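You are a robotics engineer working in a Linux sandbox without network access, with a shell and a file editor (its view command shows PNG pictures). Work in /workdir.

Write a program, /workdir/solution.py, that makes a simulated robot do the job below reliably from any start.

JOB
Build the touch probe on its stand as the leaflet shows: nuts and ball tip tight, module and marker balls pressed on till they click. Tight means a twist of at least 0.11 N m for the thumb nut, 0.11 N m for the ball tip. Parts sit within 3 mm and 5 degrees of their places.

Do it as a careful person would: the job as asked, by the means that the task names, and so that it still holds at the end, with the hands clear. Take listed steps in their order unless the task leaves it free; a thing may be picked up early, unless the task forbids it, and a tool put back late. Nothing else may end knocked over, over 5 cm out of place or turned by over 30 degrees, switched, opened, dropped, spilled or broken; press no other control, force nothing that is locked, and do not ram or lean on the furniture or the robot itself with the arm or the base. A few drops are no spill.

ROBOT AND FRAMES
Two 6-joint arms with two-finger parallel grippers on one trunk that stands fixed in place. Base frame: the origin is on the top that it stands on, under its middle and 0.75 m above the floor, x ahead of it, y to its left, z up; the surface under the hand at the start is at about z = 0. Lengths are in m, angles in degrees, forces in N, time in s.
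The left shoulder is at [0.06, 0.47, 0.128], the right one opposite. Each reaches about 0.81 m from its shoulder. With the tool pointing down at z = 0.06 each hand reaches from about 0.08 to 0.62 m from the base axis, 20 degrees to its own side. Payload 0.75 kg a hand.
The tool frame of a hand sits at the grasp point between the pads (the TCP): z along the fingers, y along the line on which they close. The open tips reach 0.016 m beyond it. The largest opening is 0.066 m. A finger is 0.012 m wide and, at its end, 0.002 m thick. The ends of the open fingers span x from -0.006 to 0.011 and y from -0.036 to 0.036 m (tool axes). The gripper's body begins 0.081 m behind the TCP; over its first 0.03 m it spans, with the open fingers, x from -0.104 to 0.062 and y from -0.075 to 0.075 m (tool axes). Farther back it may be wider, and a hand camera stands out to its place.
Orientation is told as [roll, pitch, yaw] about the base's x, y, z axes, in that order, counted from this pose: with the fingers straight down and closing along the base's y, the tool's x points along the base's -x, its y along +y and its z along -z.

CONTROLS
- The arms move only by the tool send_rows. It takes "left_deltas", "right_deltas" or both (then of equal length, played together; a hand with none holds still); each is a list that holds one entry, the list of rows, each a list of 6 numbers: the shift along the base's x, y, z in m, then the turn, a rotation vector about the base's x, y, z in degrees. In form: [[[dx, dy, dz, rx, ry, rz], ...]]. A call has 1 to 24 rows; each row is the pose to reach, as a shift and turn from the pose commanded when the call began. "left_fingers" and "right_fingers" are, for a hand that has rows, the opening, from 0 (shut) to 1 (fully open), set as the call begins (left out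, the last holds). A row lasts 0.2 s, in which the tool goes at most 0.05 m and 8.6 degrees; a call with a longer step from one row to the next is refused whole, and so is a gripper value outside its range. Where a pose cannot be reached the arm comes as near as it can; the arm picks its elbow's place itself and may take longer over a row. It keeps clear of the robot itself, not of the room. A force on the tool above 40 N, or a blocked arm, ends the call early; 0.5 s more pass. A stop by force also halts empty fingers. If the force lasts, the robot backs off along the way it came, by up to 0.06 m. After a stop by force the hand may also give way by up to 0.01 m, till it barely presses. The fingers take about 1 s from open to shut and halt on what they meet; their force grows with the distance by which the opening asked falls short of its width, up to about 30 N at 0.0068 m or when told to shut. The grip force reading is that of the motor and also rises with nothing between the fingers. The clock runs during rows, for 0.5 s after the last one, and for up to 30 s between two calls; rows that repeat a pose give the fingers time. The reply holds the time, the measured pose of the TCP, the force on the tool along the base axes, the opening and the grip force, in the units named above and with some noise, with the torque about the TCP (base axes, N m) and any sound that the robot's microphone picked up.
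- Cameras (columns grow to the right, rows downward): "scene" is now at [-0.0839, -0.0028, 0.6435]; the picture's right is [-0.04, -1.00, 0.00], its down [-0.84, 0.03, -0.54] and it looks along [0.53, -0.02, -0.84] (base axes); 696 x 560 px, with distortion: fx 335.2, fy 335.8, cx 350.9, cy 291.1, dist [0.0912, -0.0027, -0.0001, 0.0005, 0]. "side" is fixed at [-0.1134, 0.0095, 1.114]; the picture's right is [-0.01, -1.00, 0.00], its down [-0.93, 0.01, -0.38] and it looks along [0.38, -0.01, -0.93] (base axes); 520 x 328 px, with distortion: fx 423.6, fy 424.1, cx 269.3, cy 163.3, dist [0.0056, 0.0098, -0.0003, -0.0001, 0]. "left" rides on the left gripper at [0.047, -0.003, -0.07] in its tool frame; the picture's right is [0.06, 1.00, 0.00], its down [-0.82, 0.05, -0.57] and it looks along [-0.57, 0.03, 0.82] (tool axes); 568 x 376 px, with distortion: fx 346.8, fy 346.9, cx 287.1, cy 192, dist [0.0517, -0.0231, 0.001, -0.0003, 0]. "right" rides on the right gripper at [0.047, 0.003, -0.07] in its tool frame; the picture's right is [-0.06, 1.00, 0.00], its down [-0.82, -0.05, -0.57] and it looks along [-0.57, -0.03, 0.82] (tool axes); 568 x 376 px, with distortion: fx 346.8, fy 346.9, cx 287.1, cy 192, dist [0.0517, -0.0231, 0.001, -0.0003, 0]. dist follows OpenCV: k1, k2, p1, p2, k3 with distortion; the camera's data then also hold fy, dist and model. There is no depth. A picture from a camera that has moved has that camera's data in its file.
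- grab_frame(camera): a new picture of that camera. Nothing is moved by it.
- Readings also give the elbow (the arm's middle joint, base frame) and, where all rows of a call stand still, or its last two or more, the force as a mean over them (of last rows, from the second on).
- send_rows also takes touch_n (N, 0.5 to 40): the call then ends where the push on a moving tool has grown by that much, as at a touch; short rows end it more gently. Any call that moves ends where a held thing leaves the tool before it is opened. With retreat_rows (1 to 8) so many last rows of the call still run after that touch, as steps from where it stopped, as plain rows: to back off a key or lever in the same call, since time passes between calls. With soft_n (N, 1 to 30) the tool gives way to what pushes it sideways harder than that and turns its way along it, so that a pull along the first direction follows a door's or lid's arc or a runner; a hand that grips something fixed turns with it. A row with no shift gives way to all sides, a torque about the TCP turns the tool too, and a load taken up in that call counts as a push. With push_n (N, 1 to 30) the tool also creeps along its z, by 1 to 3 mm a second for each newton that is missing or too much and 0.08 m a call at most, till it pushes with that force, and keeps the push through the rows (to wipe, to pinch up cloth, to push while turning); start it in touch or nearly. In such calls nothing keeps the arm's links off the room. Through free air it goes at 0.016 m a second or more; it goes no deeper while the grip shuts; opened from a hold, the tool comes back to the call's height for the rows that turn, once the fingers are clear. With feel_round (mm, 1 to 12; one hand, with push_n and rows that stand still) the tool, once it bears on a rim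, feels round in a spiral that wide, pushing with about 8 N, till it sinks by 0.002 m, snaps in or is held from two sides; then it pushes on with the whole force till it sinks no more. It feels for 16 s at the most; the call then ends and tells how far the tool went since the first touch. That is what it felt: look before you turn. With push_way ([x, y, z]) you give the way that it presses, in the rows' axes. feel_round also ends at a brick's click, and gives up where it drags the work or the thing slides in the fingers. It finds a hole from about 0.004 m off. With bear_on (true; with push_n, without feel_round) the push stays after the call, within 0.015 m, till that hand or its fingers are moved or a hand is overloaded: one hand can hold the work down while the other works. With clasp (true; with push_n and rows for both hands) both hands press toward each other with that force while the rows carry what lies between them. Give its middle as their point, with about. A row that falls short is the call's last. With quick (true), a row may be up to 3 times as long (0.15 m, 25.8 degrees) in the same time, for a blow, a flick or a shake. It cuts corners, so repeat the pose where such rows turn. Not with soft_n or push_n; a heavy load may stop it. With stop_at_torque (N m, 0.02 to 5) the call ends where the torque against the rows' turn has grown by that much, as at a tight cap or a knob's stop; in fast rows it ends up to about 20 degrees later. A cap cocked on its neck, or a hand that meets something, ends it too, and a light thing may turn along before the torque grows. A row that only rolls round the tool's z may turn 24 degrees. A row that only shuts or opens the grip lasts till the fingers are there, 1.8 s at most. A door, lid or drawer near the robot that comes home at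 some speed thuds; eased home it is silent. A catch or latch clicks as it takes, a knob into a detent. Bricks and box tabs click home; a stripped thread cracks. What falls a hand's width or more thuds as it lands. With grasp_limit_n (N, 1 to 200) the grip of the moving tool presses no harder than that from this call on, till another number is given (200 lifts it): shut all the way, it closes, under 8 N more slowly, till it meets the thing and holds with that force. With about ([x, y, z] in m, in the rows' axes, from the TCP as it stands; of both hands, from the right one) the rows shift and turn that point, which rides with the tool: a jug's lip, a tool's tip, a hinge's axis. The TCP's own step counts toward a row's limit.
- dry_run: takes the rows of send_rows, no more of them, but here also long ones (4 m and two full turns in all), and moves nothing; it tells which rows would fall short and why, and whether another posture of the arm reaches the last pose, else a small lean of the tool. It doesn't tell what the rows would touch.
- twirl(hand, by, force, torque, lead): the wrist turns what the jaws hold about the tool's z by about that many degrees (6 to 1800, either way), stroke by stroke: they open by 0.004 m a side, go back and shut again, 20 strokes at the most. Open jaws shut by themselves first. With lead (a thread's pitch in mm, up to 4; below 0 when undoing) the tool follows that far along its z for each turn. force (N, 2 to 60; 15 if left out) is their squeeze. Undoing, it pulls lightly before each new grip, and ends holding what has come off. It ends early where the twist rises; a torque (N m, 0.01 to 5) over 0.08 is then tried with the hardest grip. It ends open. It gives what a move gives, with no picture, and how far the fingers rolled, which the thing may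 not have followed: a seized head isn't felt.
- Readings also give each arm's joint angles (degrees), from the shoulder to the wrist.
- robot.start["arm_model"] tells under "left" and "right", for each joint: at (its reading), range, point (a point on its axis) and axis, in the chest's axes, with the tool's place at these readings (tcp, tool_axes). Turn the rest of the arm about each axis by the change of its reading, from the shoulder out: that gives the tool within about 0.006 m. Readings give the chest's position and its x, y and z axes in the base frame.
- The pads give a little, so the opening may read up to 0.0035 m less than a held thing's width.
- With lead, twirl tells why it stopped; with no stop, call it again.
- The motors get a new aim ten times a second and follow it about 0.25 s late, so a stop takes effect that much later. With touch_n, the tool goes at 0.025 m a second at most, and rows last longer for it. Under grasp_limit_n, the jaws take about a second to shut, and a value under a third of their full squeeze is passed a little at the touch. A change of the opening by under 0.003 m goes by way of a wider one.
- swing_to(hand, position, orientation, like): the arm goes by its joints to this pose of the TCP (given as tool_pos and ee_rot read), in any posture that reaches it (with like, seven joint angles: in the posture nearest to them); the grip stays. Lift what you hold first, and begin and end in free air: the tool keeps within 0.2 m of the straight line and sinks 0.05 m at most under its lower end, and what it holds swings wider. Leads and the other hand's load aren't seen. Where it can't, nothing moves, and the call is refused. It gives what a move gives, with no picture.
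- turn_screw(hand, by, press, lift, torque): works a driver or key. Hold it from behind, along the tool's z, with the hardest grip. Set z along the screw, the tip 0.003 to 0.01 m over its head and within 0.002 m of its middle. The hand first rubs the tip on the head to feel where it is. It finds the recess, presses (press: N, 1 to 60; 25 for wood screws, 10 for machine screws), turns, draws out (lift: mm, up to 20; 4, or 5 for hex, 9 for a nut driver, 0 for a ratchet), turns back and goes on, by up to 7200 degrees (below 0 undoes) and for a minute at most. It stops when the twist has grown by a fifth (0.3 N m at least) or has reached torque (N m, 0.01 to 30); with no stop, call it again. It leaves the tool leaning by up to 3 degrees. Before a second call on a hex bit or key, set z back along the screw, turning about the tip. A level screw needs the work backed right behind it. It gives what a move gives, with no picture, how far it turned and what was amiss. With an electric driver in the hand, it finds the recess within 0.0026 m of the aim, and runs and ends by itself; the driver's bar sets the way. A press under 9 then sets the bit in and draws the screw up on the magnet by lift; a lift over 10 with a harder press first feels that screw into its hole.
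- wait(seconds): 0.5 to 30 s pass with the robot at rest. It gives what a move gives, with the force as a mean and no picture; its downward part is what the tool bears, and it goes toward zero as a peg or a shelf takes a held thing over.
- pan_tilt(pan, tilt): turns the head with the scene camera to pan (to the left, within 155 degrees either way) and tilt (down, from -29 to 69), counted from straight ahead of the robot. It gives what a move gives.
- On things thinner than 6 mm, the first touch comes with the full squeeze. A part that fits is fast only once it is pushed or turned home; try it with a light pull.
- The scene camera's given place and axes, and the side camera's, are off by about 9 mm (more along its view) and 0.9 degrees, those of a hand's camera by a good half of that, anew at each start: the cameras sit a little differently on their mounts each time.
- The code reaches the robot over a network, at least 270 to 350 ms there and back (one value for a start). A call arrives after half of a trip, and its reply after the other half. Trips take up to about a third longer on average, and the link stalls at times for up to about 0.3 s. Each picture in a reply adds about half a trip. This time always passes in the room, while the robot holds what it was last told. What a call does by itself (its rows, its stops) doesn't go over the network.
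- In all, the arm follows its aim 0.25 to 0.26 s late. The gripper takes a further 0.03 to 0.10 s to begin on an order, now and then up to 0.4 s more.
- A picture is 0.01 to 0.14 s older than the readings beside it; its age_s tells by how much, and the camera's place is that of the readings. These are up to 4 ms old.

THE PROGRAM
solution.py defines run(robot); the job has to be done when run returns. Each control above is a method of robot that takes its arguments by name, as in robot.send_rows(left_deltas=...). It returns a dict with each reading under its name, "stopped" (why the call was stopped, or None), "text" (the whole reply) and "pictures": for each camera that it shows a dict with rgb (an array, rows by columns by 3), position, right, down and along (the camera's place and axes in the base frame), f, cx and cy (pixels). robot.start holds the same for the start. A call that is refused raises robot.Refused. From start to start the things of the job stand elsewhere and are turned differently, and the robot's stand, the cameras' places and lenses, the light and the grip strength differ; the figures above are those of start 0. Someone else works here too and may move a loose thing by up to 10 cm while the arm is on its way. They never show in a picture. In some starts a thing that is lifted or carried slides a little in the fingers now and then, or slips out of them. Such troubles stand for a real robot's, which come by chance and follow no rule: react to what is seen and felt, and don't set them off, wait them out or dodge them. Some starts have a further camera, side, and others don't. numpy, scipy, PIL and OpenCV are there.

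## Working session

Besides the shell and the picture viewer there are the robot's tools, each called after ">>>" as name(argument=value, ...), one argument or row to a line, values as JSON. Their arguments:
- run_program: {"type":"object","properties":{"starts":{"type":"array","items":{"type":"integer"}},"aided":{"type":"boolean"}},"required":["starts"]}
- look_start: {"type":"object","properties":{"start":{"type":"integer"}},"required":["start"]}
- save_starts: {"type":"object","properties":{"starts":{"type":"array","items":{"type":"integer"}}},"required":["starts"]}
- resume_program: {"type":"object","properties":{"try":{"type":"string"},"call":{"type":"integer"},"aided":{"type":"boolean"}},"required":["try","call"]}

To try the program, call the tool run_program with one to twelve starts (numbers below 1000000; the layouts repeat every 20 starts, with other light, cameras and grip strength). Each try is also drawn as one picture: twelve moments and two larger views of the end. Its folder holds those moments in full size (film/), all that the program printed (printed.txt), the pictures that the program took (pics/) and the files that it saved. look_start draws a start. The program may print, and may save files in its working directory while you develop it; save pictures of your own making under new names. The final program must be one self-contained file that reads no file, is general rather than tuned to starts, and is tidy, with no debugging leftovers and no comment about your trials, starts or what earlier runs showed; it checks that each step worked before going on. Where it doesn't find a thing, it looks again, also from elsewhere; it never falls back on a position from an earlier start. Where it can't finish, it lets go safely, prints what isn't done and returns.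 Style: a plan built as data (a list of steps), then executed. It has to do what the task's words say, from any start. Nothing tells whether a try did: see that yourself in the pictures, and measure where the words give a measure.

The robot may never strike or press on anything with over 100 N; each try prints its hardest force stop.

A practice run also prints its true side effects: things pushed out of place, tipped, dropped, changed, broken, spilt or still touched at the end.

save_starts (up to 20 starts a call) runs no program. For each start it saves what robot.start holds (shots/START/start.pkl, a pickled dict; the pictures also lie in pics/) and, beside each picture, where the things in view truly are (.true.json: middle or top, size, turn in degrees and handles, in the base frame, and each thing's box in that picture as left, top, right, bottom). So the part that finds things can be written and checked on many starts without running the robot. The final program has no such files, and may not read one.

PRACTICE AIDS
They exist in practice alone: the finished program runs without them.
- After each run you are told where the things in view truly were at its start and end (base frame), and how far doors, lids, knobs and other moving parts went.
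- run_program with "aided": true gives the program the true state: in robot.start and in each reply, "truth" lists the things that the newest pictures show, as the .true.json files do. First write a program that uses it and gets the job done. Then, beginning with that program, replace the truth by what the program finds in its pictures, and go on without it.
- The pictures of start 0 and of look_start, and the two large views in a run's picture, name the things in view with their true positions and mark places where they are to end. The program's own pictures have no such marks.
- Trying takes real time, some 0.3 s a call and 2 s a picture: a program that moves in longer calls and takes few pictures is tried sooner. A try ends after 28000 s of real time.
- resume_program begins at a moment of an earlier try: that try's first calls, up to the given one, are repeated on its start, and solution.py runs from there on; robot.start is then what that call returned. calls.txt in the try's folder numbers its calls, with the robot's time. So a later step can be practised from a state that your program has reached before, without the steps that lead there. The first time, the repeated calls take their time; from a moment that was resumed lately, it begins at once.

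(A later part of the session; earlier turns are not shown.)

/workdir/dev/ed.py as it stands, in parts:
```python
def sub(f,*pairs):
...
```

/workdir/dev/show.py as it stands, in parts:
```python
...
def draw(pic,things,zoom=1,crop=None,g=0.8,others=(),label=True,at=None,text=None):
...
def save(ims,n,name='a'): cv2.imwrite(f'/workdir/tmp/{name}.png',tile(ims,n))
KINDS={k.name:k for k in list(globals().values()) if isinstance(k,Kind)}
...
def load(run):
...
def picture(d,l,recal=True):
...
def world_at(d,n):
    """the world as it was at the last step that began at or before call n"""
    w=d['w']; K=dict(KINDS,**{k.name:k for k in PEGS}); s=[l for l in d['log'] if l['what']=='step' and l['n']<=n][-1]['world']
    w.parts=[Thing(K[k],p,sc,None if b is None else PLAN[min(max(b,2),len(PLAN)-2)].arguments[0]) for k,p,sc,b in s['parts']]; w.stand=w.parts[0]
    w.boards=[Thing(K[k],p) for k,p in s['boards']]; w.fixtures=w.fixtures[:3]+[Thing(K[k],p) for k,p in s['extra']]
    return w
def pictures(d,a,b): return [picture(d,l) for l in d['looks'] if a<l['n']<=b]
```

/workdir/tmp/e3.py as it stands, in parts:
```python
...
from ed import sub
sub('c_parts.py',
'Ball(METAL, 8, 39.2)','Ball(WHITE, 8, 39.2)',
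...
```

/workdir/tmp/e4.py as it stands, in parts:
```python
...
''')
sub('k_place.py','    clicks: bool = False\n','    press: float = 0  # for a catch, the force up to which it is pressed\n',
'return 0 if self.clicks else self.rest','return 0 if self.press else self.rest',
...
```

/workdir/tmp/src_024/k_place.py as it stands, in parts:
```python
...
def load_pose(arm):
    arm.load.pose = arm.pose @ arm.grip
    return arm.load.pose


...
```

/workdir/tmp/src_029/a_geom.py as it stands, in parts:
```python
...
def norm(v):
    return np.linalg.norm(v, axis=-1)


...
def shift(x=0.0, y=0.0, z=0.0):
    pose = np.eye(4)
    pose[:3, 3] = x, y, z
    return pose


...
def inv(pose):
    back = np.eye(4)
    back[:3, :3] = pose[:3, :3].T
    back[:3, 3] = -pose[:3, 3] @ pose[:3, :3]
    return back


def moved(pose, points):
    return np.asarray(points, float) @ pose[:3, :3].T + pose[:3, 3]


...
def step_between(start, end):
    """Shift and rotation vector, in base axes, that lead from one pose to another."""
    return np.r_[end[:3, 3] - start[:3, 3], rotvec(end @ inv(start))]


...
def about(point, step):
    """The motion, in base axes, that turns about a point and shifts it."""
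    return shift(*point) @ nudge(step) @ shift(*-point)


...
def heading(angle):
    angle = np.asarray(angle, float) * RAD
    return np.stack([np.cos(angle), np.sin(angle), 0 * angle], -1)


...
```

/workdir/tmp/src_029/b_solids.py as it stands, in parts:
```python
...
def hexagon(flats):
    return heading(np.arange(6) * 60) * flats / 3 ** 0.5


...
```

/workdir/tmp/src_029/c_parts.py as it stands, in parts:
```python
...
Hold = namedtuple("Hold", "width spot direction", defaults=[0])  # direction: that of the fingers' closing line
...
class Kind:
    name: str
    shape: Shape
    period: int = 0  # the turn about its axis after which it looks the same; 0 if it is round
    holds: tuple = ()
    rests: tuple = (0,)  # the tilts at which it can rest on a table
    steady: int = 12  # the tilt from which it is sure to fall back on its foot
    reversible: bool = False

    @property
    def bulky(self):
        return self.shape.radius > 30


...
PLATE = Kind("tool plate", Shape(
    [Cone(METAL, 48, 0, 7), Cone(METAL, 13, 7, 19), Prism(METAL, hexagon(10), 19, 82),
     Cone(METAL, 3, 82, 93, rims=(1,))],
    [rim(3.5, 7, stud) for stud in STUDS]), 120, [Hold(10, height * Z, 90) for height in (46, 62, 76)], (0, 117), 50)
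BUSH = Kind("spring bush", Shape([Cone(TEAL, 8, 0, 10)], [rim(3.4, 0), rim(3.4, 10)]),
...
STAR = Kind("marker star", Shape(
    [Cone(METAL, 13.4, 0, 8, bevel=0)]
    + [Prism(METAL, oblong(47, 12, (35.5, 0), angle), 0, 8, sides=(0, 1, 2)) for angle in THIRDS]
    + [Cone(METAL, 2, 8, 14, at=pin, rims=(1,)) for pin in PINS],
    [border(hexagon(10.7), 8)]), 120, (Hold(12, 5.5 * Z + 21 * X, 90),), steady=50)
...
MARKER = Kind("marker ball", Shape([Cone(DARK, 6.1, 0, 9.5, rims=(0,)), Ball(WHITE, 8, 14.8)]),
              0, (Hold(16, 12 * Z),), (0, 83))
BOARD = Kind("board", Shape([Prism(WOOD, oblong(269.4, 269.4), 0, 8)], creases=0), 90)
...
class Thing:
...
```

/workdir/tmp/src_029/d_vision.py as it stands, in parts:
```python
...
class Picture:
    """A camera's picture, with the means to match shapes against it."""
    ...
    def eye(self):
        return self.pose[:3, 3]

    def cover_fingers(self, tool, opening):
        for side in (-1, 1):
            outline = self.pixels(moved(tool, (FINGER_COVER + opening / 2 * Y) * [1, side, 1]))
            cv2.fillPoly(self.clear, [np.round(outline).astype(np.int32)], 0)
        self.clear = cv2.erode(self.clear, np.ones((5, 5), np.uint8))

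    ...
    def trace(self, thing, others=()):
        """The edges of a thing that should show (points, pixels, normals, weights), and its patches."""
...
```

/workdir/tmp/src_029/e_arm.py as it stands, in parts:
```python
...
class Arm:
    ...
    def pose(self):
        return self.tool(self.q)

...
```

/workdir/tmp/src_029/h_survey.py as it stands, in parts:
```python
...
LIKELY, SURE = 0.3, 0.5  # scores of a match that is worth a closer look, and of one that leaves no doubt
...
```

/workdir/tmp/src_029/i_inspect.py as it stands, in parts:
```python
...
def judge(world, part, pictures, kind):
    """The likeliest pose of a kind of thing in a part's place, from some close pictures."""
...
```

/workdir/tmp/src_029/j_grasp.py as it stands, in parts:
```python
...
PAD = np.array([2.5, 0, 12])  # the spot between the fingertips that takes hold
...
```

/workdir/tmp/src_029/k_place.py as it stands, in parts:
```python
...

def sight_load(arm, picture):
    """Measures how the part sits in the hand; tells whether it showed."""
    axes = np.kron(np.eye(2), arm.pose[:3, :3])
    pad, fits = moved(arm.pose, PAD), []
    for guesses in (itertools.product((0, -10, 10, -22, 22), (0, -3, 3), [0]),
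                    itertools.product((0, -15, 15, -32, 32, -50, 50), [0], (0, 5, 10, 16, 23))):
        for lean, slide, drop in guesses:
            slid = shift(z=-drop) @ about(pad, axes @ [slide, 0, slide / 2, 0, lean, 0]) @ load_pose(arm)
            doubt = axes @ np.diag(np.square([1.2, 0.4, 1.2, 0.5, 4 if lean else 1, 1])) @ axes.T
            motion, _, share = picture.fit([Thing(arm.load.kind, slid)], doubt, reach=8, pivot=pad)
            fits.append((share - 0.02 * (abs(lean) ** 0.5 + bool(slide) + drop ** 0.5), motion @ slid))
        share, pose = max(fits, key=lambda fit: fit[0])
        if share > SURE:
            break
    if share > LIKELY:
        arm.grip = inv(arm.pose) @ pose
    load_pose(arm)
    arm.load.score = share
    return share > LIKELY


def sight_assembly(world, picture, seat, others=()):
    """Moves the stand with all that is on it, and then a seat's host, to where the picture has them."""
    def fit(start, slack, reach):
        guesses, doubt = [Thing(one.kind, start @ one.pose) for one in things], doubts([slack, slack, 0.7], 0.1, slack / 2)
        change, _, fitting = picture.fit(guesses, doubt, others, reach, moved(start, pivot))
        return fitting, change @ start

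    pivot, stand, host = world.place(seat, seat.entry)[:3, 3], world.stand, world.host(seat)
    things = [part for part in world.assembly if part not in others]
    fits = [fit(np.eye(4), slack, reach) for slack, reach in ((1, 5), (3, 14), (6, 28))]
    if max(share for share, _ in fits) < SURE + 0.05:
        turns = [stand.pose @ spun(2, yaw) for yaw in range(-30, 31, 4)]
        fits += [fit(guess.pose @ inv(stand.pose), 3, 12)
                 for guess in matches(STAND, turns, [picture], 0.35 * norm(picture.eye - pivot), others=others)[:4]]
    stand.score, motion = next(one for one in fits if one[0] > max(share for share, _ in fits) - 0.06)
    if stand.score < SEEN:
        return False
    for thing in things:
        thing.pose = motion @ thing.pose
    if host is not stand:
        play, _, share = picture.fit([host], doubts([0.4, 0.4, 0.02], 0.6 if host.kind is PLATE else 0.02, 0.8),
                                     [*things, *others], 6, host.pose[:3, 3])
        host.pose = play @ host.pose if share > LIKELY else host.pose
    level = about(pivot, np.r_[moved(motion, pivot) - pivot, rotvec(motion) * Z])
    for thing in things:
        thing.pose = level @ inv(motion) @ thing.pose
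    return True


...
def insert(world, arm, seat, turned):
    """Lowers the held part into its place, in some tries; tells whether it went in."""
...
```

```bash
cd /workdir && python - <<'E'
import sys; sys.path.insert(0,'dev')
from ed import sub
sub('c_parts.py',"    reversible: bool = False\n","    reversible: bool = False\n    swivel: float = 0.7  # by how much it may turn sideways between the fingers\n",
"0, (Hold(16, 12 * Z),), (0, 83))","0, (Hold(16, 12 * Z),), (0, 83), swivel=6)")
sub('k_place.py',("def sight_load","def sight_assembly"),'''def sight_load(arm, picture):
    """Measures how the part sits in the hand; tells whether it showed."""
    def outline(pose):
        return picture.trace(Thing(kind, pose)).weights.sum() + 3

    def fit(lean, slide, drop):
        slid = shift(z=-drop) @ about(pad, axes @ [slide, 0, slide / 2, 0, lean, 0]) @ expected
        doubt = np.diag(np.square([1.2, 0.4, 1.2, kind.swivel, 4 if lean else 1, kind.swivel]))
        motion, _, share = picture.fit([Thing(kind, slid)], axes @ doubt @ axes.T, reach=8, pivot=pad)
        evidence = LIKELY + (share - LIKELY) * min(outline(motion @ slid) / outline(expected), 1.15)
        return evidence - 0.02 * (abs(lean) ** 0.5 + bool(slide) + drop ** 0.5), motion @ slid

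    kind, expected, fits = arm.load.kind, load_pose(arm), []
    pad, axes = moved(arm.pose, PAD), np.kron(np.eye(2), arm.pose[:3, :3])
    for guesses in (((0, -10, 10, -22, 22), (0, -3, 3), [0]), ((0, -15, 15, -32, 32, -50, 50), [0], (0, 5, 10, 16, 23))):
        fits += itertools.starmap(fit, itertools.product(*guesses))
        arm.load.score, pose = max(fits, key=lambda found: found[0])
        if arm.load.score > SURE:
            break
    if arm.load.score > LIKELY:
        arm.grip = inv(arm.pose) @ pose
    load_pose(arm)
    return arm.load.score > LIKELY


''')
E
cat > tmp/t82.py <<'E'
import sys; sys.path.insert(0,'dev')
from show import *
L=pickle.load(open('tmp/loads.pkl','rb')); ims=[]; t0=time.time(); n=0
class A: pass
for c in L:
    e,l=c['e'],c['l']
    if not any(k in e['kind'] for k in sys.argv[1].split(',')): continue
    if len(sys.argv)>2 and not c['run'].startswith(sys.argv[2]): continue
    p=Picture(dict(rgb=cv2.imdecode(l['png'],1),f=l['focal'][0],fy=l['focal'][1],cx=l['centre'][0],cy=l['centre'][1],dist=l['lens']),l['pose']); p.cover_fingers(l['tool'],l['opening']); p.cast=c['cast']
    a=A(); a.pose=l['tool']; a.grip=e['before']; a.load=Thing(KINDS[e['kind']],np.eye(4)); a.opening=l['opening']
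    sight_load(a,p); n+=1
    s=step_between(e['after'],a.grip); s0=step_between(e['before'],a.grip)
    if norm(s[:3])>0.8 or norm(s[3:])>3 or a.load.score<0.57:
        print(c['run'],l['n'],e['kind'],round(a.load.score,2),'vs old',s.round(1),'vs before',s0.round(1))
        ims.append(draw(p,[a.load],1.6,crop=220,text=f'{c["run"][-3:]} {l["n"]} {a.load.score:.2f}',g=0.6))
print(n,time.time()-t0); save(ims[:30],6)
E
python tmp/t82.py marker | cut -c1-170
```

```text
024_start40 963 marker star 0.46 vs old [ 0.  -0.1 -0.   0.3  0.   0. ] vs before [-0.  -0.2 -2.2  0.5 -4.9 -0.2]
024_start46 831 marker star 0.56 vs old [ 0.   0.  -0.  -0.1 -0.  -0.1] vs before [ 1.4  0.1 -1.8 -0.  -0.5  1.2]
024_start49 909 marker star 0.54 vs old [ 0.   0.  -0.   0.1 -0.  -0.1] vs before [0.4 0.  1.1 0.1 1.  0.1]
024_start49 915 marker star 0.38 vs old [-0.   0.1 -0.  -0.1  0.  -0. ] vs before [-0.5  0.  -3.5 -0.2 -7.   0.2]
024_start49 921 marker star 0.46 vs old [-0. -0.  0. -0. -0.  0.] vs before [-0.9  0.  -3.4 -0.  -7.3  0. ]
024_start49 929 marker star 0.45 vs old [ 0.  -0.  -0.  -0.  -0.1  0. ] vs before [ 0.2  0.  -5.2 -0.  -8.1 -0.2]
027_start80 192 marker star 0.36 vs old [-0.  -0.   0.1  0.  -0.1 -0.1] vs before [ 0.1 -0.1 -1.1  0.1  0.   0.8]
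027_start80 298 marker ball 0.82 vs old [-0.   0.6  0.  -2.8  0.  -1.8] vs before [-0.9  1.  -0.5 -2.9  0.1 -1.7]
027_start80 335 marker ball 0.73 vs old [ 6.  -1.3  0.2  5.  23.7  1.9] vs before [ 0.2 -1.2  0.2  5.2  0.3  0.8]
027_start80 488 marker ball 0.57 vs old [ 2.4  0.   0.8 -0.2  9.7  0.3] vs before [ -1.4  -0.1  -1.8  -0.1 -12.1   0.3]
027_start80 523 marker ball 0.85 vs old [ 2.9 -0.   0.3  0.1 11.5  0. ] vs before [ 2.9 -0.   0.4  0.1 11.5  0. ]
027_start81 237 marker star 0.44 vs old [-0.  -0.   0.   0.2 -0.   0. ] vs before [ 0.6 -0.1 -0.8  0.3  0.7  0.2]
027_start81 263 marker star 0.41 vs old [ 0. -0.  0.  0. -0. -0.] vs before [-0.2 -0.2 -1.2  0.2  0.9  0.2]
027_start81 291 marker star 0.4 vs old [-0.  -0.   0.   0.2 -0.   0. ] vs before [ 0.6 -0.3 -0.8  0.5  0.6 -0.2]
027_start81 335 marker star 0.41 vs old [-0.  0.  0.  0.  0. -0.] vs before [2.9 0.2 0.3 0.  0.9 0.1]
027_start81 605 marker ball 0.53 vs old [-0.1  0.3 -0.  -0.8 -0.4 -0.6] vs before [ -5.4   0.2  -0.7  -0.9 -22.7  -0.4]
027_start81 831 marker ball 0.52 vs old [ 2.4 -0.4  0.7  1.6  9.6  0.3] vs before [ -3.   -0.3   0.6   1.6 -12.1   0. ]
027_start81 971 marker ball 0.5 vs old [ 1.4 -0.5  0.4  1.9  5.6  0.3] vs before [ -3.8  -0.3   0.8   1.9 -15.8  -0.1]
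027_start81 1105 marker ball 0.75 vs old [ 5.6 -0.8  0.9  2.8 21.7  3. ] vs before [-0.2 -0.8 -0.1  3.3  0.9  2.5]
027_start81 1543 marker ball 0.78 vs old [ 5.3 -0.2  1.   0.9 21.1  0.3] vs before [ 0.1 -0.1 -0.   1.   0.2  0.2]
027_start81 1740 marker ball 0.78 vs old [ 5.1  0.1  1.1 -0.5 20.6 -0.1] vs before [-0.   0.1  0.  -0.5 -0.  -0. ]
027_start81 2367 marker ball 0.74 vs old [ 5.4  0.1  1.  -0.4 21.3 -0.1] vs before [-0.   0.1  0.1 -0.4  0.1 -0. ]
027_start81 2486 marker ball 0.86 vs old [ 5.4  0.2  1.  -0.7 21.4 -0.3] vs before [ 5.3  0.2  1.1 -0.7 21.4 -0.3]
027_start85 188 marker star 0.4 vs old [-0.   0.   0.  -0.2 -0.  -0. ] vs before [ 0.1  0.3  0.5 -0.4 -0.4  0.3]
027_start85 694 marker ball 0.86 vs old [-0.8  0.2  1.4 -7.2 -0.  -3.9] vs before [-1.7  0.6  1.  -7.3 -0.  -4. ]
027_start85 717 marker ball 0.47 vs old [ 8.8  0.1  0.8 -0.3 34.2 -0.2] vs before [10.2  0.1  3.  -0.2 48.2 -0.1]
027_start85 755 marker ball 0.4 vs old [-0.1 -0.1 -0.   0.3 -0.3 -0.1] vs before [ -7.4  -0.   -1.    0.4 -31.9  -0.2]
027_start88 190 marker star 0.39 vs old [-0.  -0.  -0.   0.1 -0.   0. ] vs before [-0.5 -0.3 -0.4  0.1  0.2 -0.1]
027_start88 376 marker ball 0.44 vs old [ 2.3  0.1  1.3  0.  10.4 -0.5] vs before [-2.   0.1 -0.9 -0.   0.  -0.5]
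027_start88 389 marker ball 0.52 vs old [ 0.  -0.  -0.   0.1 -0.  -0. ] vs before [ 0.1 -0.  -0.2  0.1 -0.  -0. ]
027_start88 403 marker ball 0.44 vs old [-0.   0.2  0.  -1.1  0.  -0.1] vs before [ -0.8   0.1  -1.2  -1.1 -10.4  -0. ]
027_start88 415 marker ball 0.29 vs old [0. 0. 0. 0. 0. 0.] vs before [0. 0. 0. 0. 0. 0.]
027_start88 420 marker ball 0.51 vs old [ 0.  -0.   0.   0.1 -0.   0. ] vs before [-0.1 -0.   0.1  0.1  0.   0. ]
027_start88 469 marker ball 0.52 vs old [ 0.  -0.  -0.1 -0.1 -0.1 -0.2] vs before [ -4.7   0.1  -2.6  -0.1 -12.9  -0.3]
027_start88 560 marker ball 0.56 vs old [ 0.   0.1 -0.  -0.5  0.  -0.6] vs before [-0.1  0.2  0.  -0.5 -0.2 -0.6]
027_start88 619 marker ball 0.52 vs old [-0.   0.1  0.  -0.6  0.  -1. ] vs before [ -5.1   0.3  -2.7  -0.8 -11.3  -1.1]
027_start88 658 marker ball 0.56 vs old [ 0.   0.1 -0.  -0.2  0.  -0.4] vs before [ 0.1  0.1 -0.2 -0.1  0.  -0.4]
027_start88 670 marker ball 0.56 vs old [-0.  -0.1  0.   0.5 -0.   0.4] vs before [ 0.  -0.1 -0.1  0.5 -0.   0.5]
027_start88 683 marker ball 0.57 vs old [ 0.   0.1 -0.  -0.1  0.  -0.6] vs before [ 0.1  0.1 -0.2 -0.1  0.  -0.6]
027_start88 696 marker ball 0.55 vs old [ 0.  -0.  -0.   0.1  0.  -0. ] vs before [ 0.2 -0.  -0.2  0.1  0.1 -0. ]
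027_start88 765 marker ball 0.55 vs old [ 0.   0.1  0.  -0.4  0.2 -0.6] vs before [ -5.3   0.2  -2.8  -0.5 -11.   -0.6]
027_start88 778 marker ball 0.56 vs old [ 0.  -0.  -0.   0.2 -0.1  0.2] vs before [ 0.1 -0.1 -0.1  0.2  0.   0.3]
027_start88 791 marker ball 0.54 vs old [-0.  -0.1  0.   0.9 -0.   0.4] vs before [ 0.3 -0.2 -0.4  0.9  0.3  0.4]
027_start88 817 marker ball 0.57 vs old [ 0.   0.  -0.   0.1  0.  -0.1] vs before [ 0.  -0.  -0.1  0.1  0.  -0. ]
027_start88 892 marker ball 0.55 vs old [ 0.   0.  -0.1 -0.1 -0.  -0. ] vs before [-3.3  0.  -1.8 -0.1  0.6 -0. ]
027_start88 905 marker ball 0.38 vs old [ 0.  -0.   0.   0.4  0.2 -0.1] vs before [ -4.4  -0.   -2.5   0.5 -11.4  -0.1]
027_start92 215 marker star 0.45 vs old [ 0.   0.  -0.  -0.1  0.  -0. ] vs before [ 0.  -0.  -0.8 -0.3 -1.  -0.3]
027_start92 233 marker star 0.5 vs old [ 0.   0.  -0.  -0.1  0.  -0. ] vs before [ 0.9  0.2 -2.3 -0.1 -0.2  0.1]
027_start92 357 marker ball 0.6 vs old [ 5.3 -0.8  3.1  2.5 24.1  2.8] vs before [-0.6 -0.8 -0.6  3.   0.5  2.3]
027_start92 429 marker ball 0.54 vs old [ 0.3 -0.3 -0.8  2.9  0.5 -0.6] vs before [-0.7 -0.4 -0.3  2.9  0.2 -0.6]
027_start92 433 marker ball 0.37 vs old [ 0.  -0.2 -0.   1.2  0.1 -1. ] vs before [ -6.8   0.1  -1.1   0.9 -32.6  -1.3]
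027_start99 189 marker star 0.55 vs old [-0.  -0.   0.   0.1 -0.   0. ] vs before [ 1.2 -0.1 -0.4  0.1  1.2 -0.1]
027_start99 201 marker star 0.48 vs old [-0.  -0.   0.   0.1 -0.   0. ] vs before [ 0.5 -0.2 -2.5  0.2 -3.6 -0. ]
027_start99 213 marker star 0.56 vs old [ 0.  0. -0. -0.  0. -0.] vs before [-0.2 -0.  -3.5 -0.1 -8.2  0.3]
027_start99 332 marker ball 0.13 vs old [0. 0. 0. 0. 0. 0.] vs before [0. 0. 0. 0. 0. 0.]
027_start99 351 marker ball 0.46 vs old [ 6.5  0.3 -0.6 -1.4 25.9  0.1] vs before [-0.5  0.2 -0.6 -1.5 -0.   0.5]
027_start99 379 marker ball 0.78 vs old [ 0.1 -0.4 -0.4  2.4 -0.  -2. ] vs before [-0.3 -0.8 -0.2  2.6 -0.2 -2.6]
027_start99 517 marker ball 0.47 vs old [ 1.6  0.2 -1.1 -0.3 23.9 -2.6] vs before [-0.3  0.4 -1.4 -0.7 10.7 -2.6]
027_start99 610 marker ball 0.49 vs old [-0.1  0.  -0.  -0.2 -0.2  0. ] vs before [ -2.6   0.1   0.3  -0.2 -12.3   0.1]
027_start99 624 marker ball 0.57 vs old [ 3.3  0.2  1.5 -0.6 14.6 -0.2] vs before [-0.7  0.1  3.9 -0.6 -0.3 -0.1]
029_start101 945 marker star 0.53 vs old [ 0.  -0.   0.   0.1  0.   0.1] vs before [ 0.4 -0.1 -1.6  0.4  1.9 -0.3]
029_start101 1121 marker ball 0.8 vs old [ 5.4  0.3  1.1 -1.2 21.5 -0.3] vs before [ 0.2  0.2  0.  -1.2  0.2 -0.1]
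029_start103 943 marker star 0.46 vs old [ 0.  -0.  -0.   0.2 -0.   0.1] vs before [ 0.6 -0.2 -1.1  0.6 -0.9  0.6]
029_start103 961 marker star 0.5 vs old [ 0.  -0.   0.   0.2  0.1  0.1] vs before [ 0.7 -0.  -1.7  0.6 -0.4  0.1]
029_start103 1073 marker ball 0.66 vs old [-0.1 -0.3  0.7  3.1  3.7 -0.4] vs before [ -4.9  -0.8   0.4   3.3 -18.7  -1.1]
029_start103 1077 marker ball 0.58 vs old [ 2.1 -0.7  1.2  3.9 10.4 -0.2] vs before [-0.7 -0.4  0.8  4.   0.2 -0.5]
029_start108 945 marker star 0.26 vs old [0. 0. 0. 0. 0. 0.] vs before [0. 0. 0. 0. 0. 0.]
029_start108 949 marker star 0.33 vs old [ 0.1  0.  -0.2 -0.3  0.   0. ] vs before [ 0.3  0.2  0.  -0.7 -0.2  0.7]
029_start108 975 marker star 0.46 vs old [ 0.   0.  -0.   0.1  0.1 -0. ] vs before [ 2.8 -0.  -0.3  0.3  0.1  0.3]
029_start108 1083 marker ball 0.7 vs old [ 4.8 -1.   2.2  5.  21.   2.3] vs before [-0.1 -1.2 -1.   5.3  0.3  1.4]
029_start115 906 marker star 0.52 vs old [-0.  0.  0. -0. -0. -0.] vs before [ 0.8 -0.1 -0.4 -0.1  1.4  0. ]
029_start115 932 marker star 0.49 vs old [ 0.   0.  -0.  -0.1 -0.  -0.1] vs before [ 0.2  0.1  0.4  0.  -0.1  0.2]
029_start115 1032 marker ball 0.53 vs old [ 8.1 -0.7 -0.4  2.7 32.2 -0.3] vs before [ 0.4 -0.7 -0.8  2.6  0.  -1. ]
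029_start115 1095 marker ball 0.56 vs old [ 6.2 -1.1 -3.4  3.5 32.8 -2.3] vs before [ 0.6 -1.1 -0.7  2.7  0.1 -3.1]
029_start115 1099 marker ball 0.5 vs old [ 4.7 -0.7  0.1  2.5 20.1 -0.1] vs before [ 0.1 -0.7  0.3  2.4 -0.  -0.5]
029_start115 1207 marker ball 0.57 vs old [ 3.1  0.1  0.5 -0.3 12.2  0.3] vs before [ 0.5 -0.  -0.9 -0.3 -0.   0.3]
029_start115 1211 marker ball 0.78 vs old [ 2.   0.   0.7 -0.   8.3 -0.1] vs before [-0.1  0.  -0.1 -0.  -0.4 -0.1]
427 106.49504518508911
```

View /workdir/tmp/a.png

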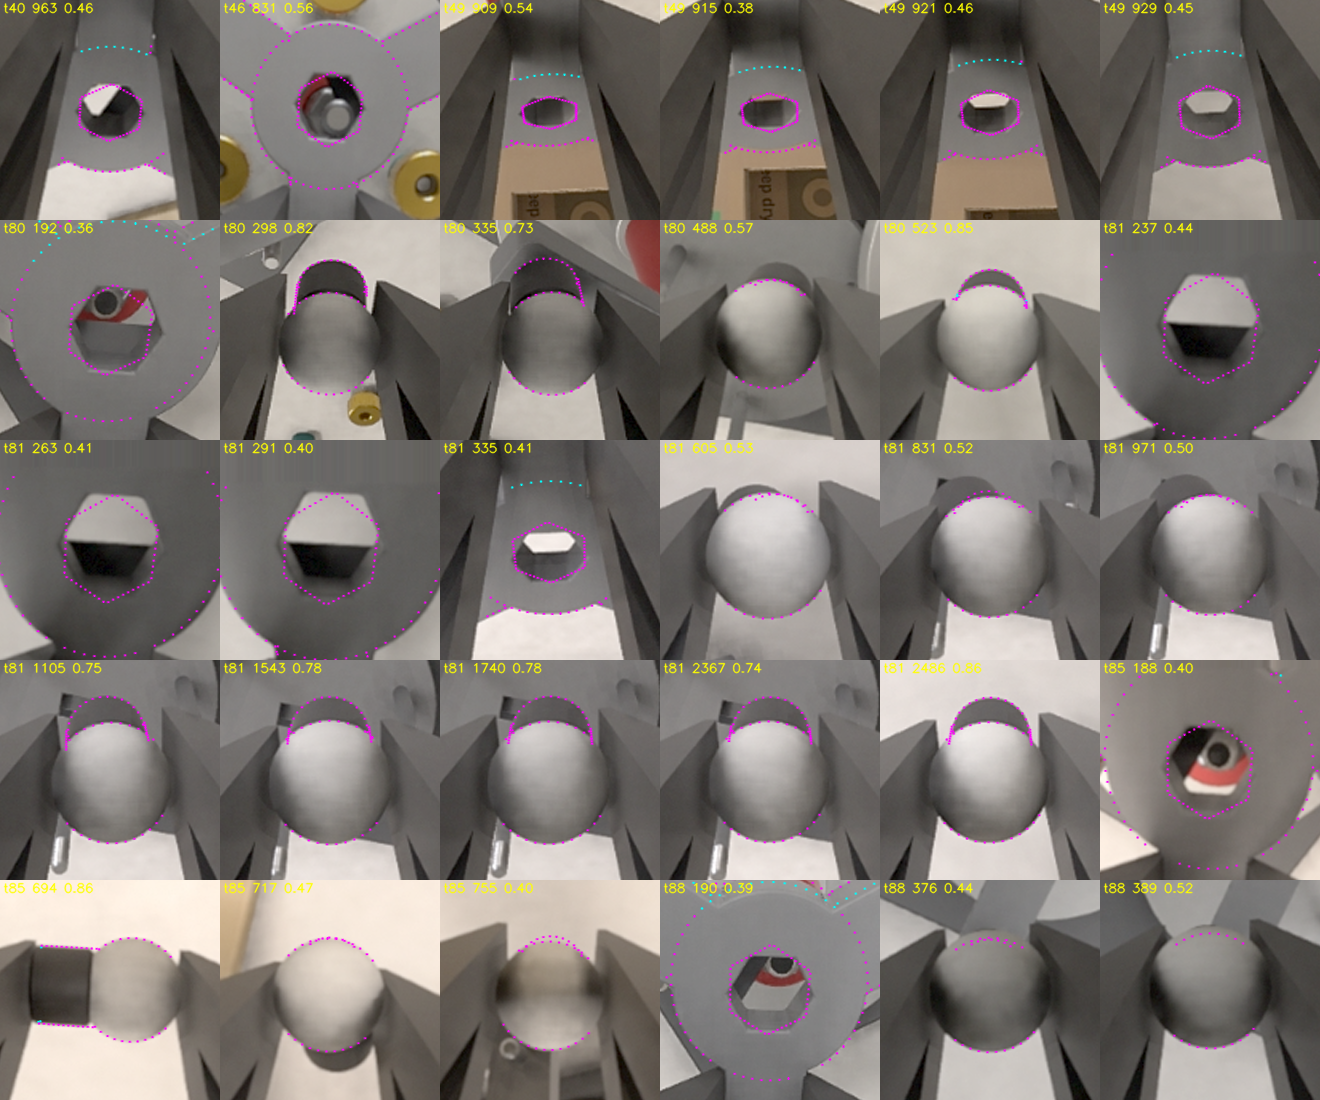

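```bash
cd /workdir && cat > tmp/t83.py <<'E'
import sys; sys.path.insert(0,'dev')
from show import *
ims=[]
for run in ('029_start101','029_start108','029_start115'):
    d=load(run)
    steps=[l for l in d['log'] if l['what']=='step']
    a=[l['n'] for l in steps if l['i']==18][0]; w=world_at(d,a); star=[p for p in w.parts if p.kind is STAR][0]
    P=pictures(d,a,a+9)
    j=judge(w,star,P[:2],STAR)
    for p in P[1:3]: ims.append(draw(p,[j],3,crop=300,text=f'{run[-3:]} {p.n}'))
    a=[l['n'] for l in steps if l['i']==17][0]; w=world_at(d,a); plate=[p for p in w.parts if p.kind is PLATE][0]
    for p in pictures(d,a-14,a)[-2:]:
        ims.append(draw(p,[plate],2,crop=300,at=moved(plate.pose,80*Z),text=f'{run[-3:]} {p.n}'))
save(ims,4)
E
python tmp/t83.py; python dev/sum.py 024 027 029 -k star | cut -c1-330
```

```text
40:947 star L0/c4.2 (f0.45 x-0 z-2 r-5) 5.8 3.4 in [-0.2/0.36]
46:815 star L20/c6.7 4.9 4.7 in [7.4/0.53]
49:895 star R20/c7.2 9.1 10.7 9.7 (f0.39 x-0 z-4 r-7) 10.8 10.2 8.7 (f0.47 x-1 z-3 r-7) 9.9 8.8 FAIL (f0.47 x0 z-5 r-8) -2.5 set_down |936 R0/c7.1 FAIL look_around |956 R0/c10.3 3.5 in [4.6/0.6]
80:171 star L0/c11.4 (f0.36 x0 z-1 r0) 1.8 -1.8 in [1.0/0.68]
81:221 star L0/c17.1 -0.5 set_down |243 j179/0.7 |248 L0/c21.5 -1.5 set_down |270 j179/0.7 |275 L0/c20.9 -1.7 set_down |298 j178/0.71 |303 |303 look_around |312 R0/c4.5 (f0.44 x3 z0 r1) 5.4 1.8 -0.7 in [-0.5!NO/0.36] |344
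85:166 star L0/c4.4 3.1 in [-0.3/0.66]
88:168 star L0/c5.8 (f0.39 x-0 z-0 r0) 9.8 3.3 in [0.4/0.64]
92:192 star L20/c9.5 5.9 5.8 7.5 (f0.52 x1 z-2 r-0) 2.6 in [0.8/0.66]
99:168 star j7/0.57 L0/c4.3 8.5 8.2 8.4 (f0.48 x0 z-2 r-4) 10.0 18.3 (f0.56 x-0 z-4 r-8) 2.9 in [0.4/0.69]
101:924 star L20/c8.7 3.3 in [0.0/0.74]
103:922 star L20/c8.6 8.3 8.2 3.0 in [0.6/0.72]
108:918 star L20/c5.9 NOPICK |925 L20/c6.1 (f0.25 x0 z0 r0) FAIL (f0.31 x0 z0 r-0) 0.1 set_down |955 L0/c4.8 (f0.47 x3 z-0 r0) 8.2 9.4 2.4 in [1.1/0.61]
115:891 star inf 3.7 set_down |911 R0/c5.5 1.2 in [0.4/0.65]
```

View /workdir/tmp/a.png

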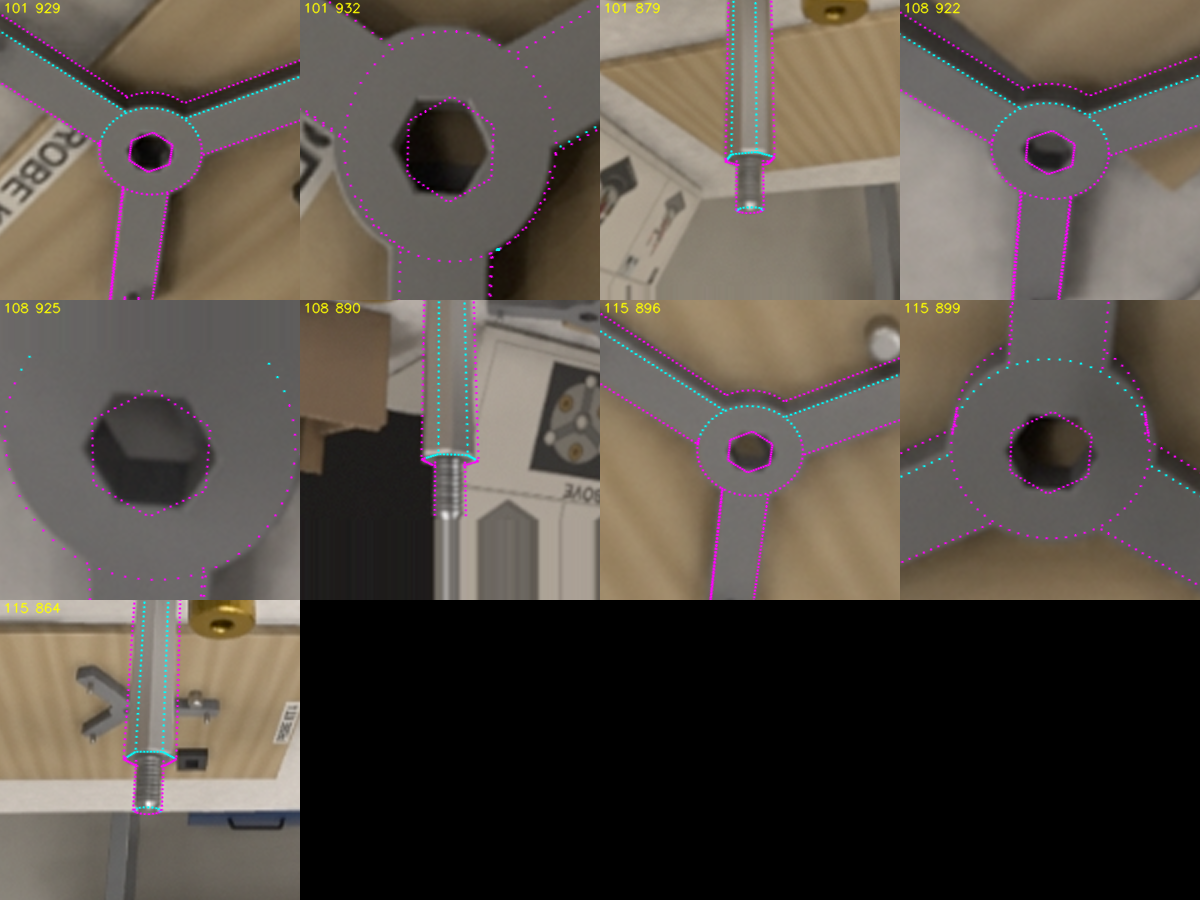

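```bash
cd /workdir && for r in runs/029*; do awk '/====/{k=$NF} k=="plate" && /pick_up/' $r/notes.txt | cut -c1-100; done; python dev/sum.py 024 026 029 -k plate | cut -c1-250; cat > tmp/t83.py <<'E'
import sys; sys.path.insert(0,'dev')
from show import *
ims=[]
for run in ('029_start101','029_start108'):
    d=load(run)
    steps=[l for l in d['log'] if l['what']=='step']
    a=[l['n'] for l in steps if l['i']==7][0]; w=world_at(d,a); pl=[p for p in w.parts if p.kind is PLATE][0]
    P=pictures(d,a,a+9)
    j=judge(w,pl,P[:2],PLATE)
    for p in P[1:3]: ims.append(draw(p,[],3 if p is P[1] else 1.6,crop=330,at=moved(j.pose,75*Z),text=f'{run[-3:]} {p.n}')); ims.append(draw(p,[j],3 if p is P[1] else 1.6,crop=330,at=moved(j.pose,75*Z),text=f'{run[-3:]} {p.n}'))
save(ims,4)
E
python tmp/t83.py
```

```text
338 pick_up True opening 10.8 grip-plan [ 0.06  0.   -0.92  0.11  0.05  0.24]
321 pick_up True opening 10.7 grip-plan [-0.6   0.   -0.7   0.14  0.03 -0.04]
393 pick_up True opening 10.6 grip-plan [-0.07  0.    0.28 -0.17  0.03  0.02]
312 pick_up True opening 10.6 grip-plan [-0.07  0.   -0.94  0.03 -0.04  0.12]
274 pick_up True opening 10.8 grip-plan [-0.6   0.   -0.89  0.05 -0.25 -0.08]
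330 pick_up True opening 10.6 grip-plan [ 1.11  0.    0.58 -0.06  0.06  0.06]
40:282 plate L10/c4.1 18.0 0.3 in [0.1/0.49]
43:228 plate L20/c5.2 FAIL look_around |251 survey |320 survey |389 j115/0.3 look_around |401 survey |470 survey |539 survey
46:224 plate L20/c6.7 (A0.0 0,0) 20.0 -0.3 in [0.1/0.48]
49:265 plate L20/c5.5 (A0.0 0,0) 20.1 -0.2 in [1.1/0.45]
58:449 plate L20/c5.9 (A0.0 0,0) 19.3 0.5 in [0.4/0.43]
65:234 plate j7/0.58 L0/c3.5 20.9 1.1 in [1.1/0.65]
70:246 plate L20/c5.6 17.7 0.4 in [0.3/0.78]
79:232 plate L10/c5.5 !Mishap ['nd): the held thing left the tool; the comman'] |249 look_around |262 j116/0.57 R130/c16.9 NOPICK |270 j118/0.51 L140/c9.7 NOPICK |286 j118/0.29 |290 look_around |298 j117/0.58 R140/c19.8 NOPICK |307 j118/0.36 R140/c16
101:325 plate L20/c5.3 20.2 0.1 in [1.0/0.69]
103:309 plate L20/c5.2 26.6 26.3 26.6 26.3 27.1 27.5 27.1 FAIL 0.1 set_down |381 R0/c3.7 (f0.52 x-1 z5 r-1) 20.1 0.1 in [0.2/0.72]
108:301 plate L0/c3.4 20.2 0.0 in [0.8/0.65]
113:262 plate L0/c3.1 (f0.51 x-0 z8 r-0) 19.1 -0.6 in [0.0/0.79]
115:317 plate R20/c6.5 19.7 0.4 in [0.2/0.73]
```

View /workdir/tmp/a.png

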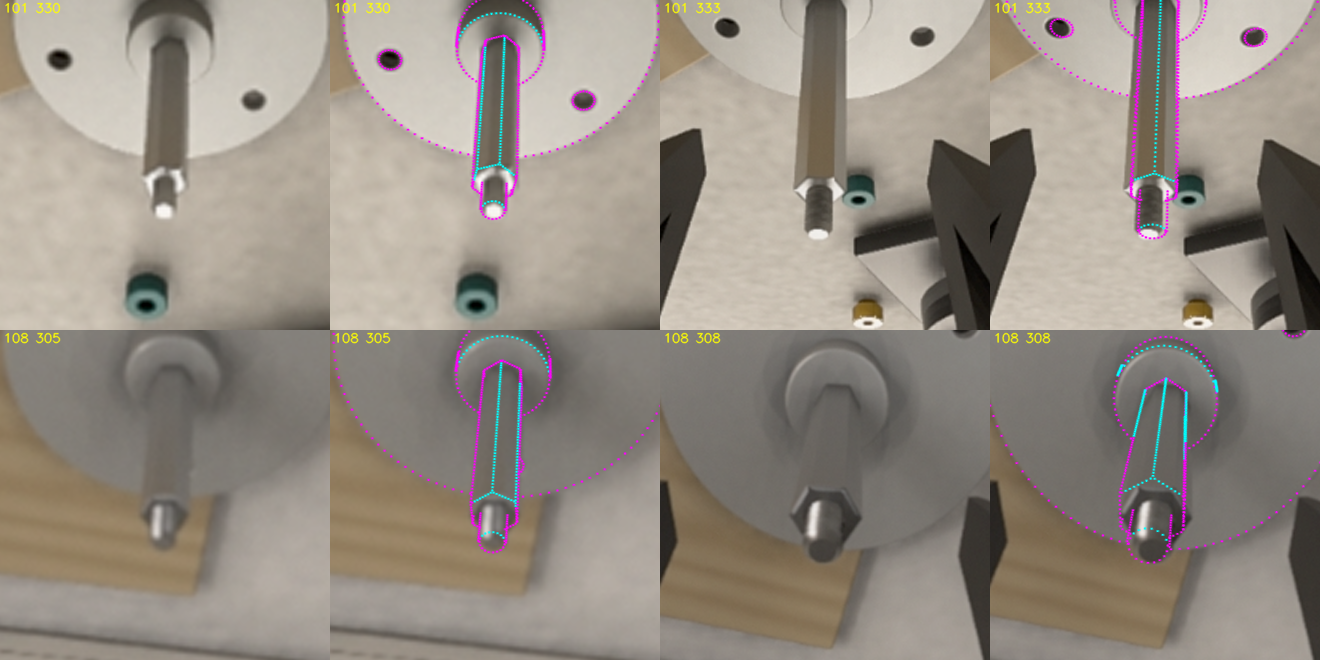

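```bash
cd /workdir && python - <<'E'
import sys; sys.path.insert(0,'dev')
from ed import sub
sub('b_solids.py',"heading(np.arange(6) * 60) * flats","heading(np.arange(30, 360, 60)) * flats")
sub('c_parts.py',"[Hold(10, height * Z, 90) for","[Hold(10, height * Z) for")
sub('k_place.py',"evidence = LIKELY + (share - LIKELY) *","evidence = 0.15 + (share - 0.15) *")
E
python tmp/t82.py star,plate | cut -c1-150
```

```text
024_start49 915 marker star 0.53 vs old [ 0.2 -0.1  0.4  0.1  0.6  0. ] vs before [-0.3 -0.1 -3.2  0.  -6.4  0.3]
027_start80 192 marker star 0.38 vs old [ 0.4  0.1 -1.   0.2  0.6  0.1] vs before [ 0.6  0.  -2.2  0.2  0.7  0.9]
027_start81 237 marker star 0.58 vs old [ 0.5 -0.  -1.3  0.2  0.3 -0. ] vs before [ 1.  -0.1 -2.1  0.4  1.   0.2]
027_start81 263 marker star 0.4 vs old [ 0.7  0.2 -0.5 -0.1 -0.1  0.2] vs before [ 0.5 -0.  -1.8  0.1  0.7  0.4]
027_start81 291 marker star 0.47 vs old [ 0.5 -0.  -1.1 -0.1  0.6 -0.1] vs before [ 1.  -0.4 -1.9  0.1  1.3 -0.3]
027_start81 335 marker star 0.5 vs old [-3.  -0.3  3.1  0.2  4.7  0.3] vs before [-0.1 -0.1  3.4  0.2  5.6  0.4]
027_start85 128 tool plate 0.55 vs old [-0.1  0.  -0.  -0.   0.4  0. ] vs before [-0.5  0.4 -0.3 -0.1  0.1  0.1]
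027_start85 188 marker star 0.51 vs old [-0.1  0.   0.4 -0.1 -0.   0.1] vs before [-0.   0.3  0.9 -0.3 -0.4  0.4]
027_start88 190 marker star 0.47 vs old [-0.5  0.   0.6  0.5 -0.8  0.1] vs before [-0.9 -0.3  0.2  0.5 -0.6 -0. ]
027_start92 215 marker star 0.51 vs old [-0.4 -0.1  1.  -0.1 -0.   0.1] vs before [-0.4 -0.2  0.2 -0.3 -1.1 -0.2]
027_start92 233 marker star 0.48 vs old [-0.1  0.   0.2  0.  -0.1 -0. ] vs before [ 0.8  0.3 -2.   0.  -0.3  0.1]
029_start103 943 marker star 0.53 vs old [-0.7  0.2  0.9 -0.2 -3.6  0.1] vs before [-0.1  0.  -0.2  0.2 -4.5  0.6]
029_start103 961 marker star 0.55 vs old [ 2.  -0.1 -0.8  0.4  9.3  0.3] vs before [ 2.7 -0.1 -2.5  0.8  8.8  0.3]
029_start108 945 marker star 0.29 vs old [0. 0. 0. 0. 0. 0.] vs before [0. 0. 0. 0. 0. 0.]
029_start108 949 marker star 0.31 vs old [ 0.1 -0.1 -0.3 -0.2  0.4 -0.2] vs before [ 0.3  0.1 -0.1 -0.6  0.2  0.5]
029_start108 975 marker star 0.54 vs old [-0.3 -0.   0.3  0.1  0.4  0. ] vs before [ 2.4 -0.1  0.   0.3  0.4  0.4]
48 29.69183897972107
```

View /workdir/tmp/a.png

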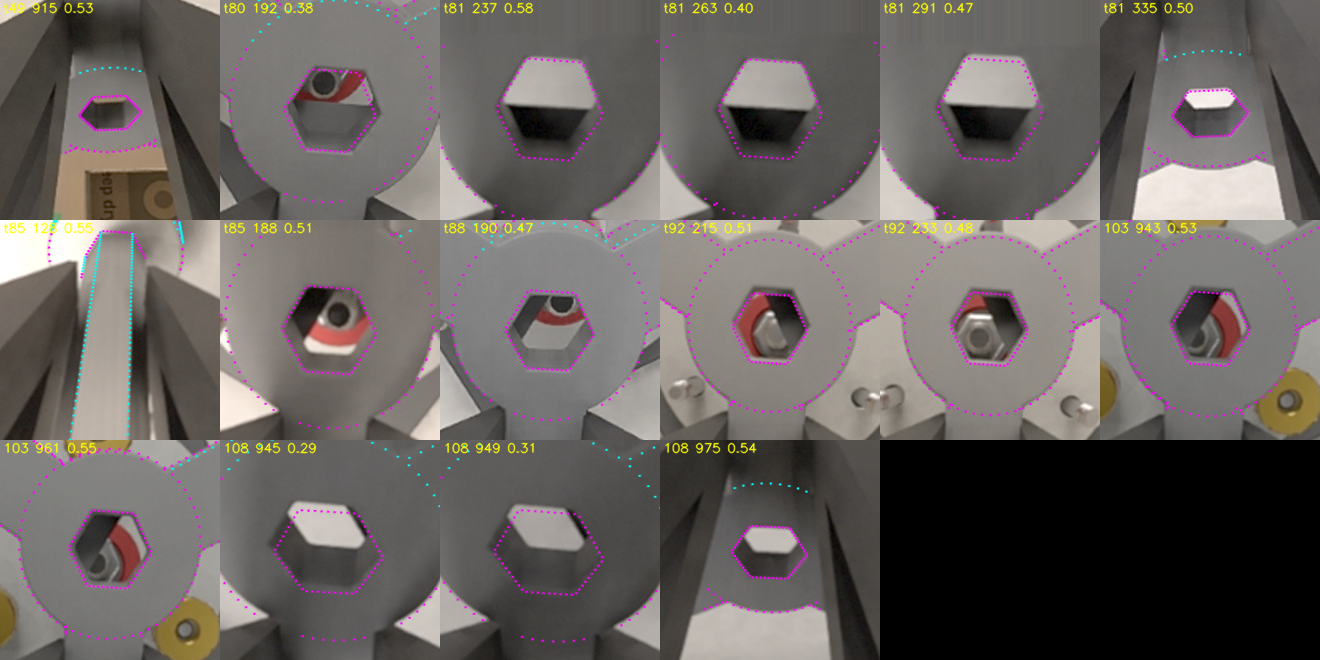

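```bash
cd /workdir && cat > tmp/t84.py <<'E'
import sys; sys.path.insert(0,'dev')
from show import *
L=pickle.load(open('tmp/loads.pkl','rb')); ims=[]
class A: pass
for c in L:
    e,l=c['e'],c['l']
    if c['run'].split('start')[1]+':'+str(l['n']) not in sys.argv[1:]: continue
    p=Picture(dict(rgb=cv2.imdecode(l['png'],1),f=l['focal'][0],fy=l['focal'][1],cx=l['centre'][0],cy=l['centre'][1],dist=l['lens']),l['pose']); p.cover_fingers(l['tool'],l['opening']); p.cast=c['cast']
    a=A(); a.pose=l['tool']; a.grip=e['before']; a.load=Thing(KINDS[e['kind']],np.eye(4)); a.opening=l['opening']
    sight_load(a,p); print(c['run'],l['n'],a.load.score,step_between(e['before'],a.grip),a.opening)
    ims.append(draw(p,[a.load],1.15,text=f'{c["run"][-3:]} {l["n"]} {a.load.score:.2f}',g=0.6))
save(ims,2)
E
python tmp/t84.py 108:945 103:961 80:192 81:335
```

```text
027_start80 192 0.3848826248425956 [ 0.55  0.04 -2.18  0.24  0.69  0.93] 12.0
027_start81 335 0.5017031025926876 [-0.1  -0.1   3.38  0.22  5.56  0.37] 12.0
029_start103 961 0.5544075020721351 [ 2.65 -0.13 -2.53  0.76  8.78  0.3 ] 12.0
029_start108 945 0.2929402146684256 [0. 0. 0. 0. 0. 0.] 12.0
```

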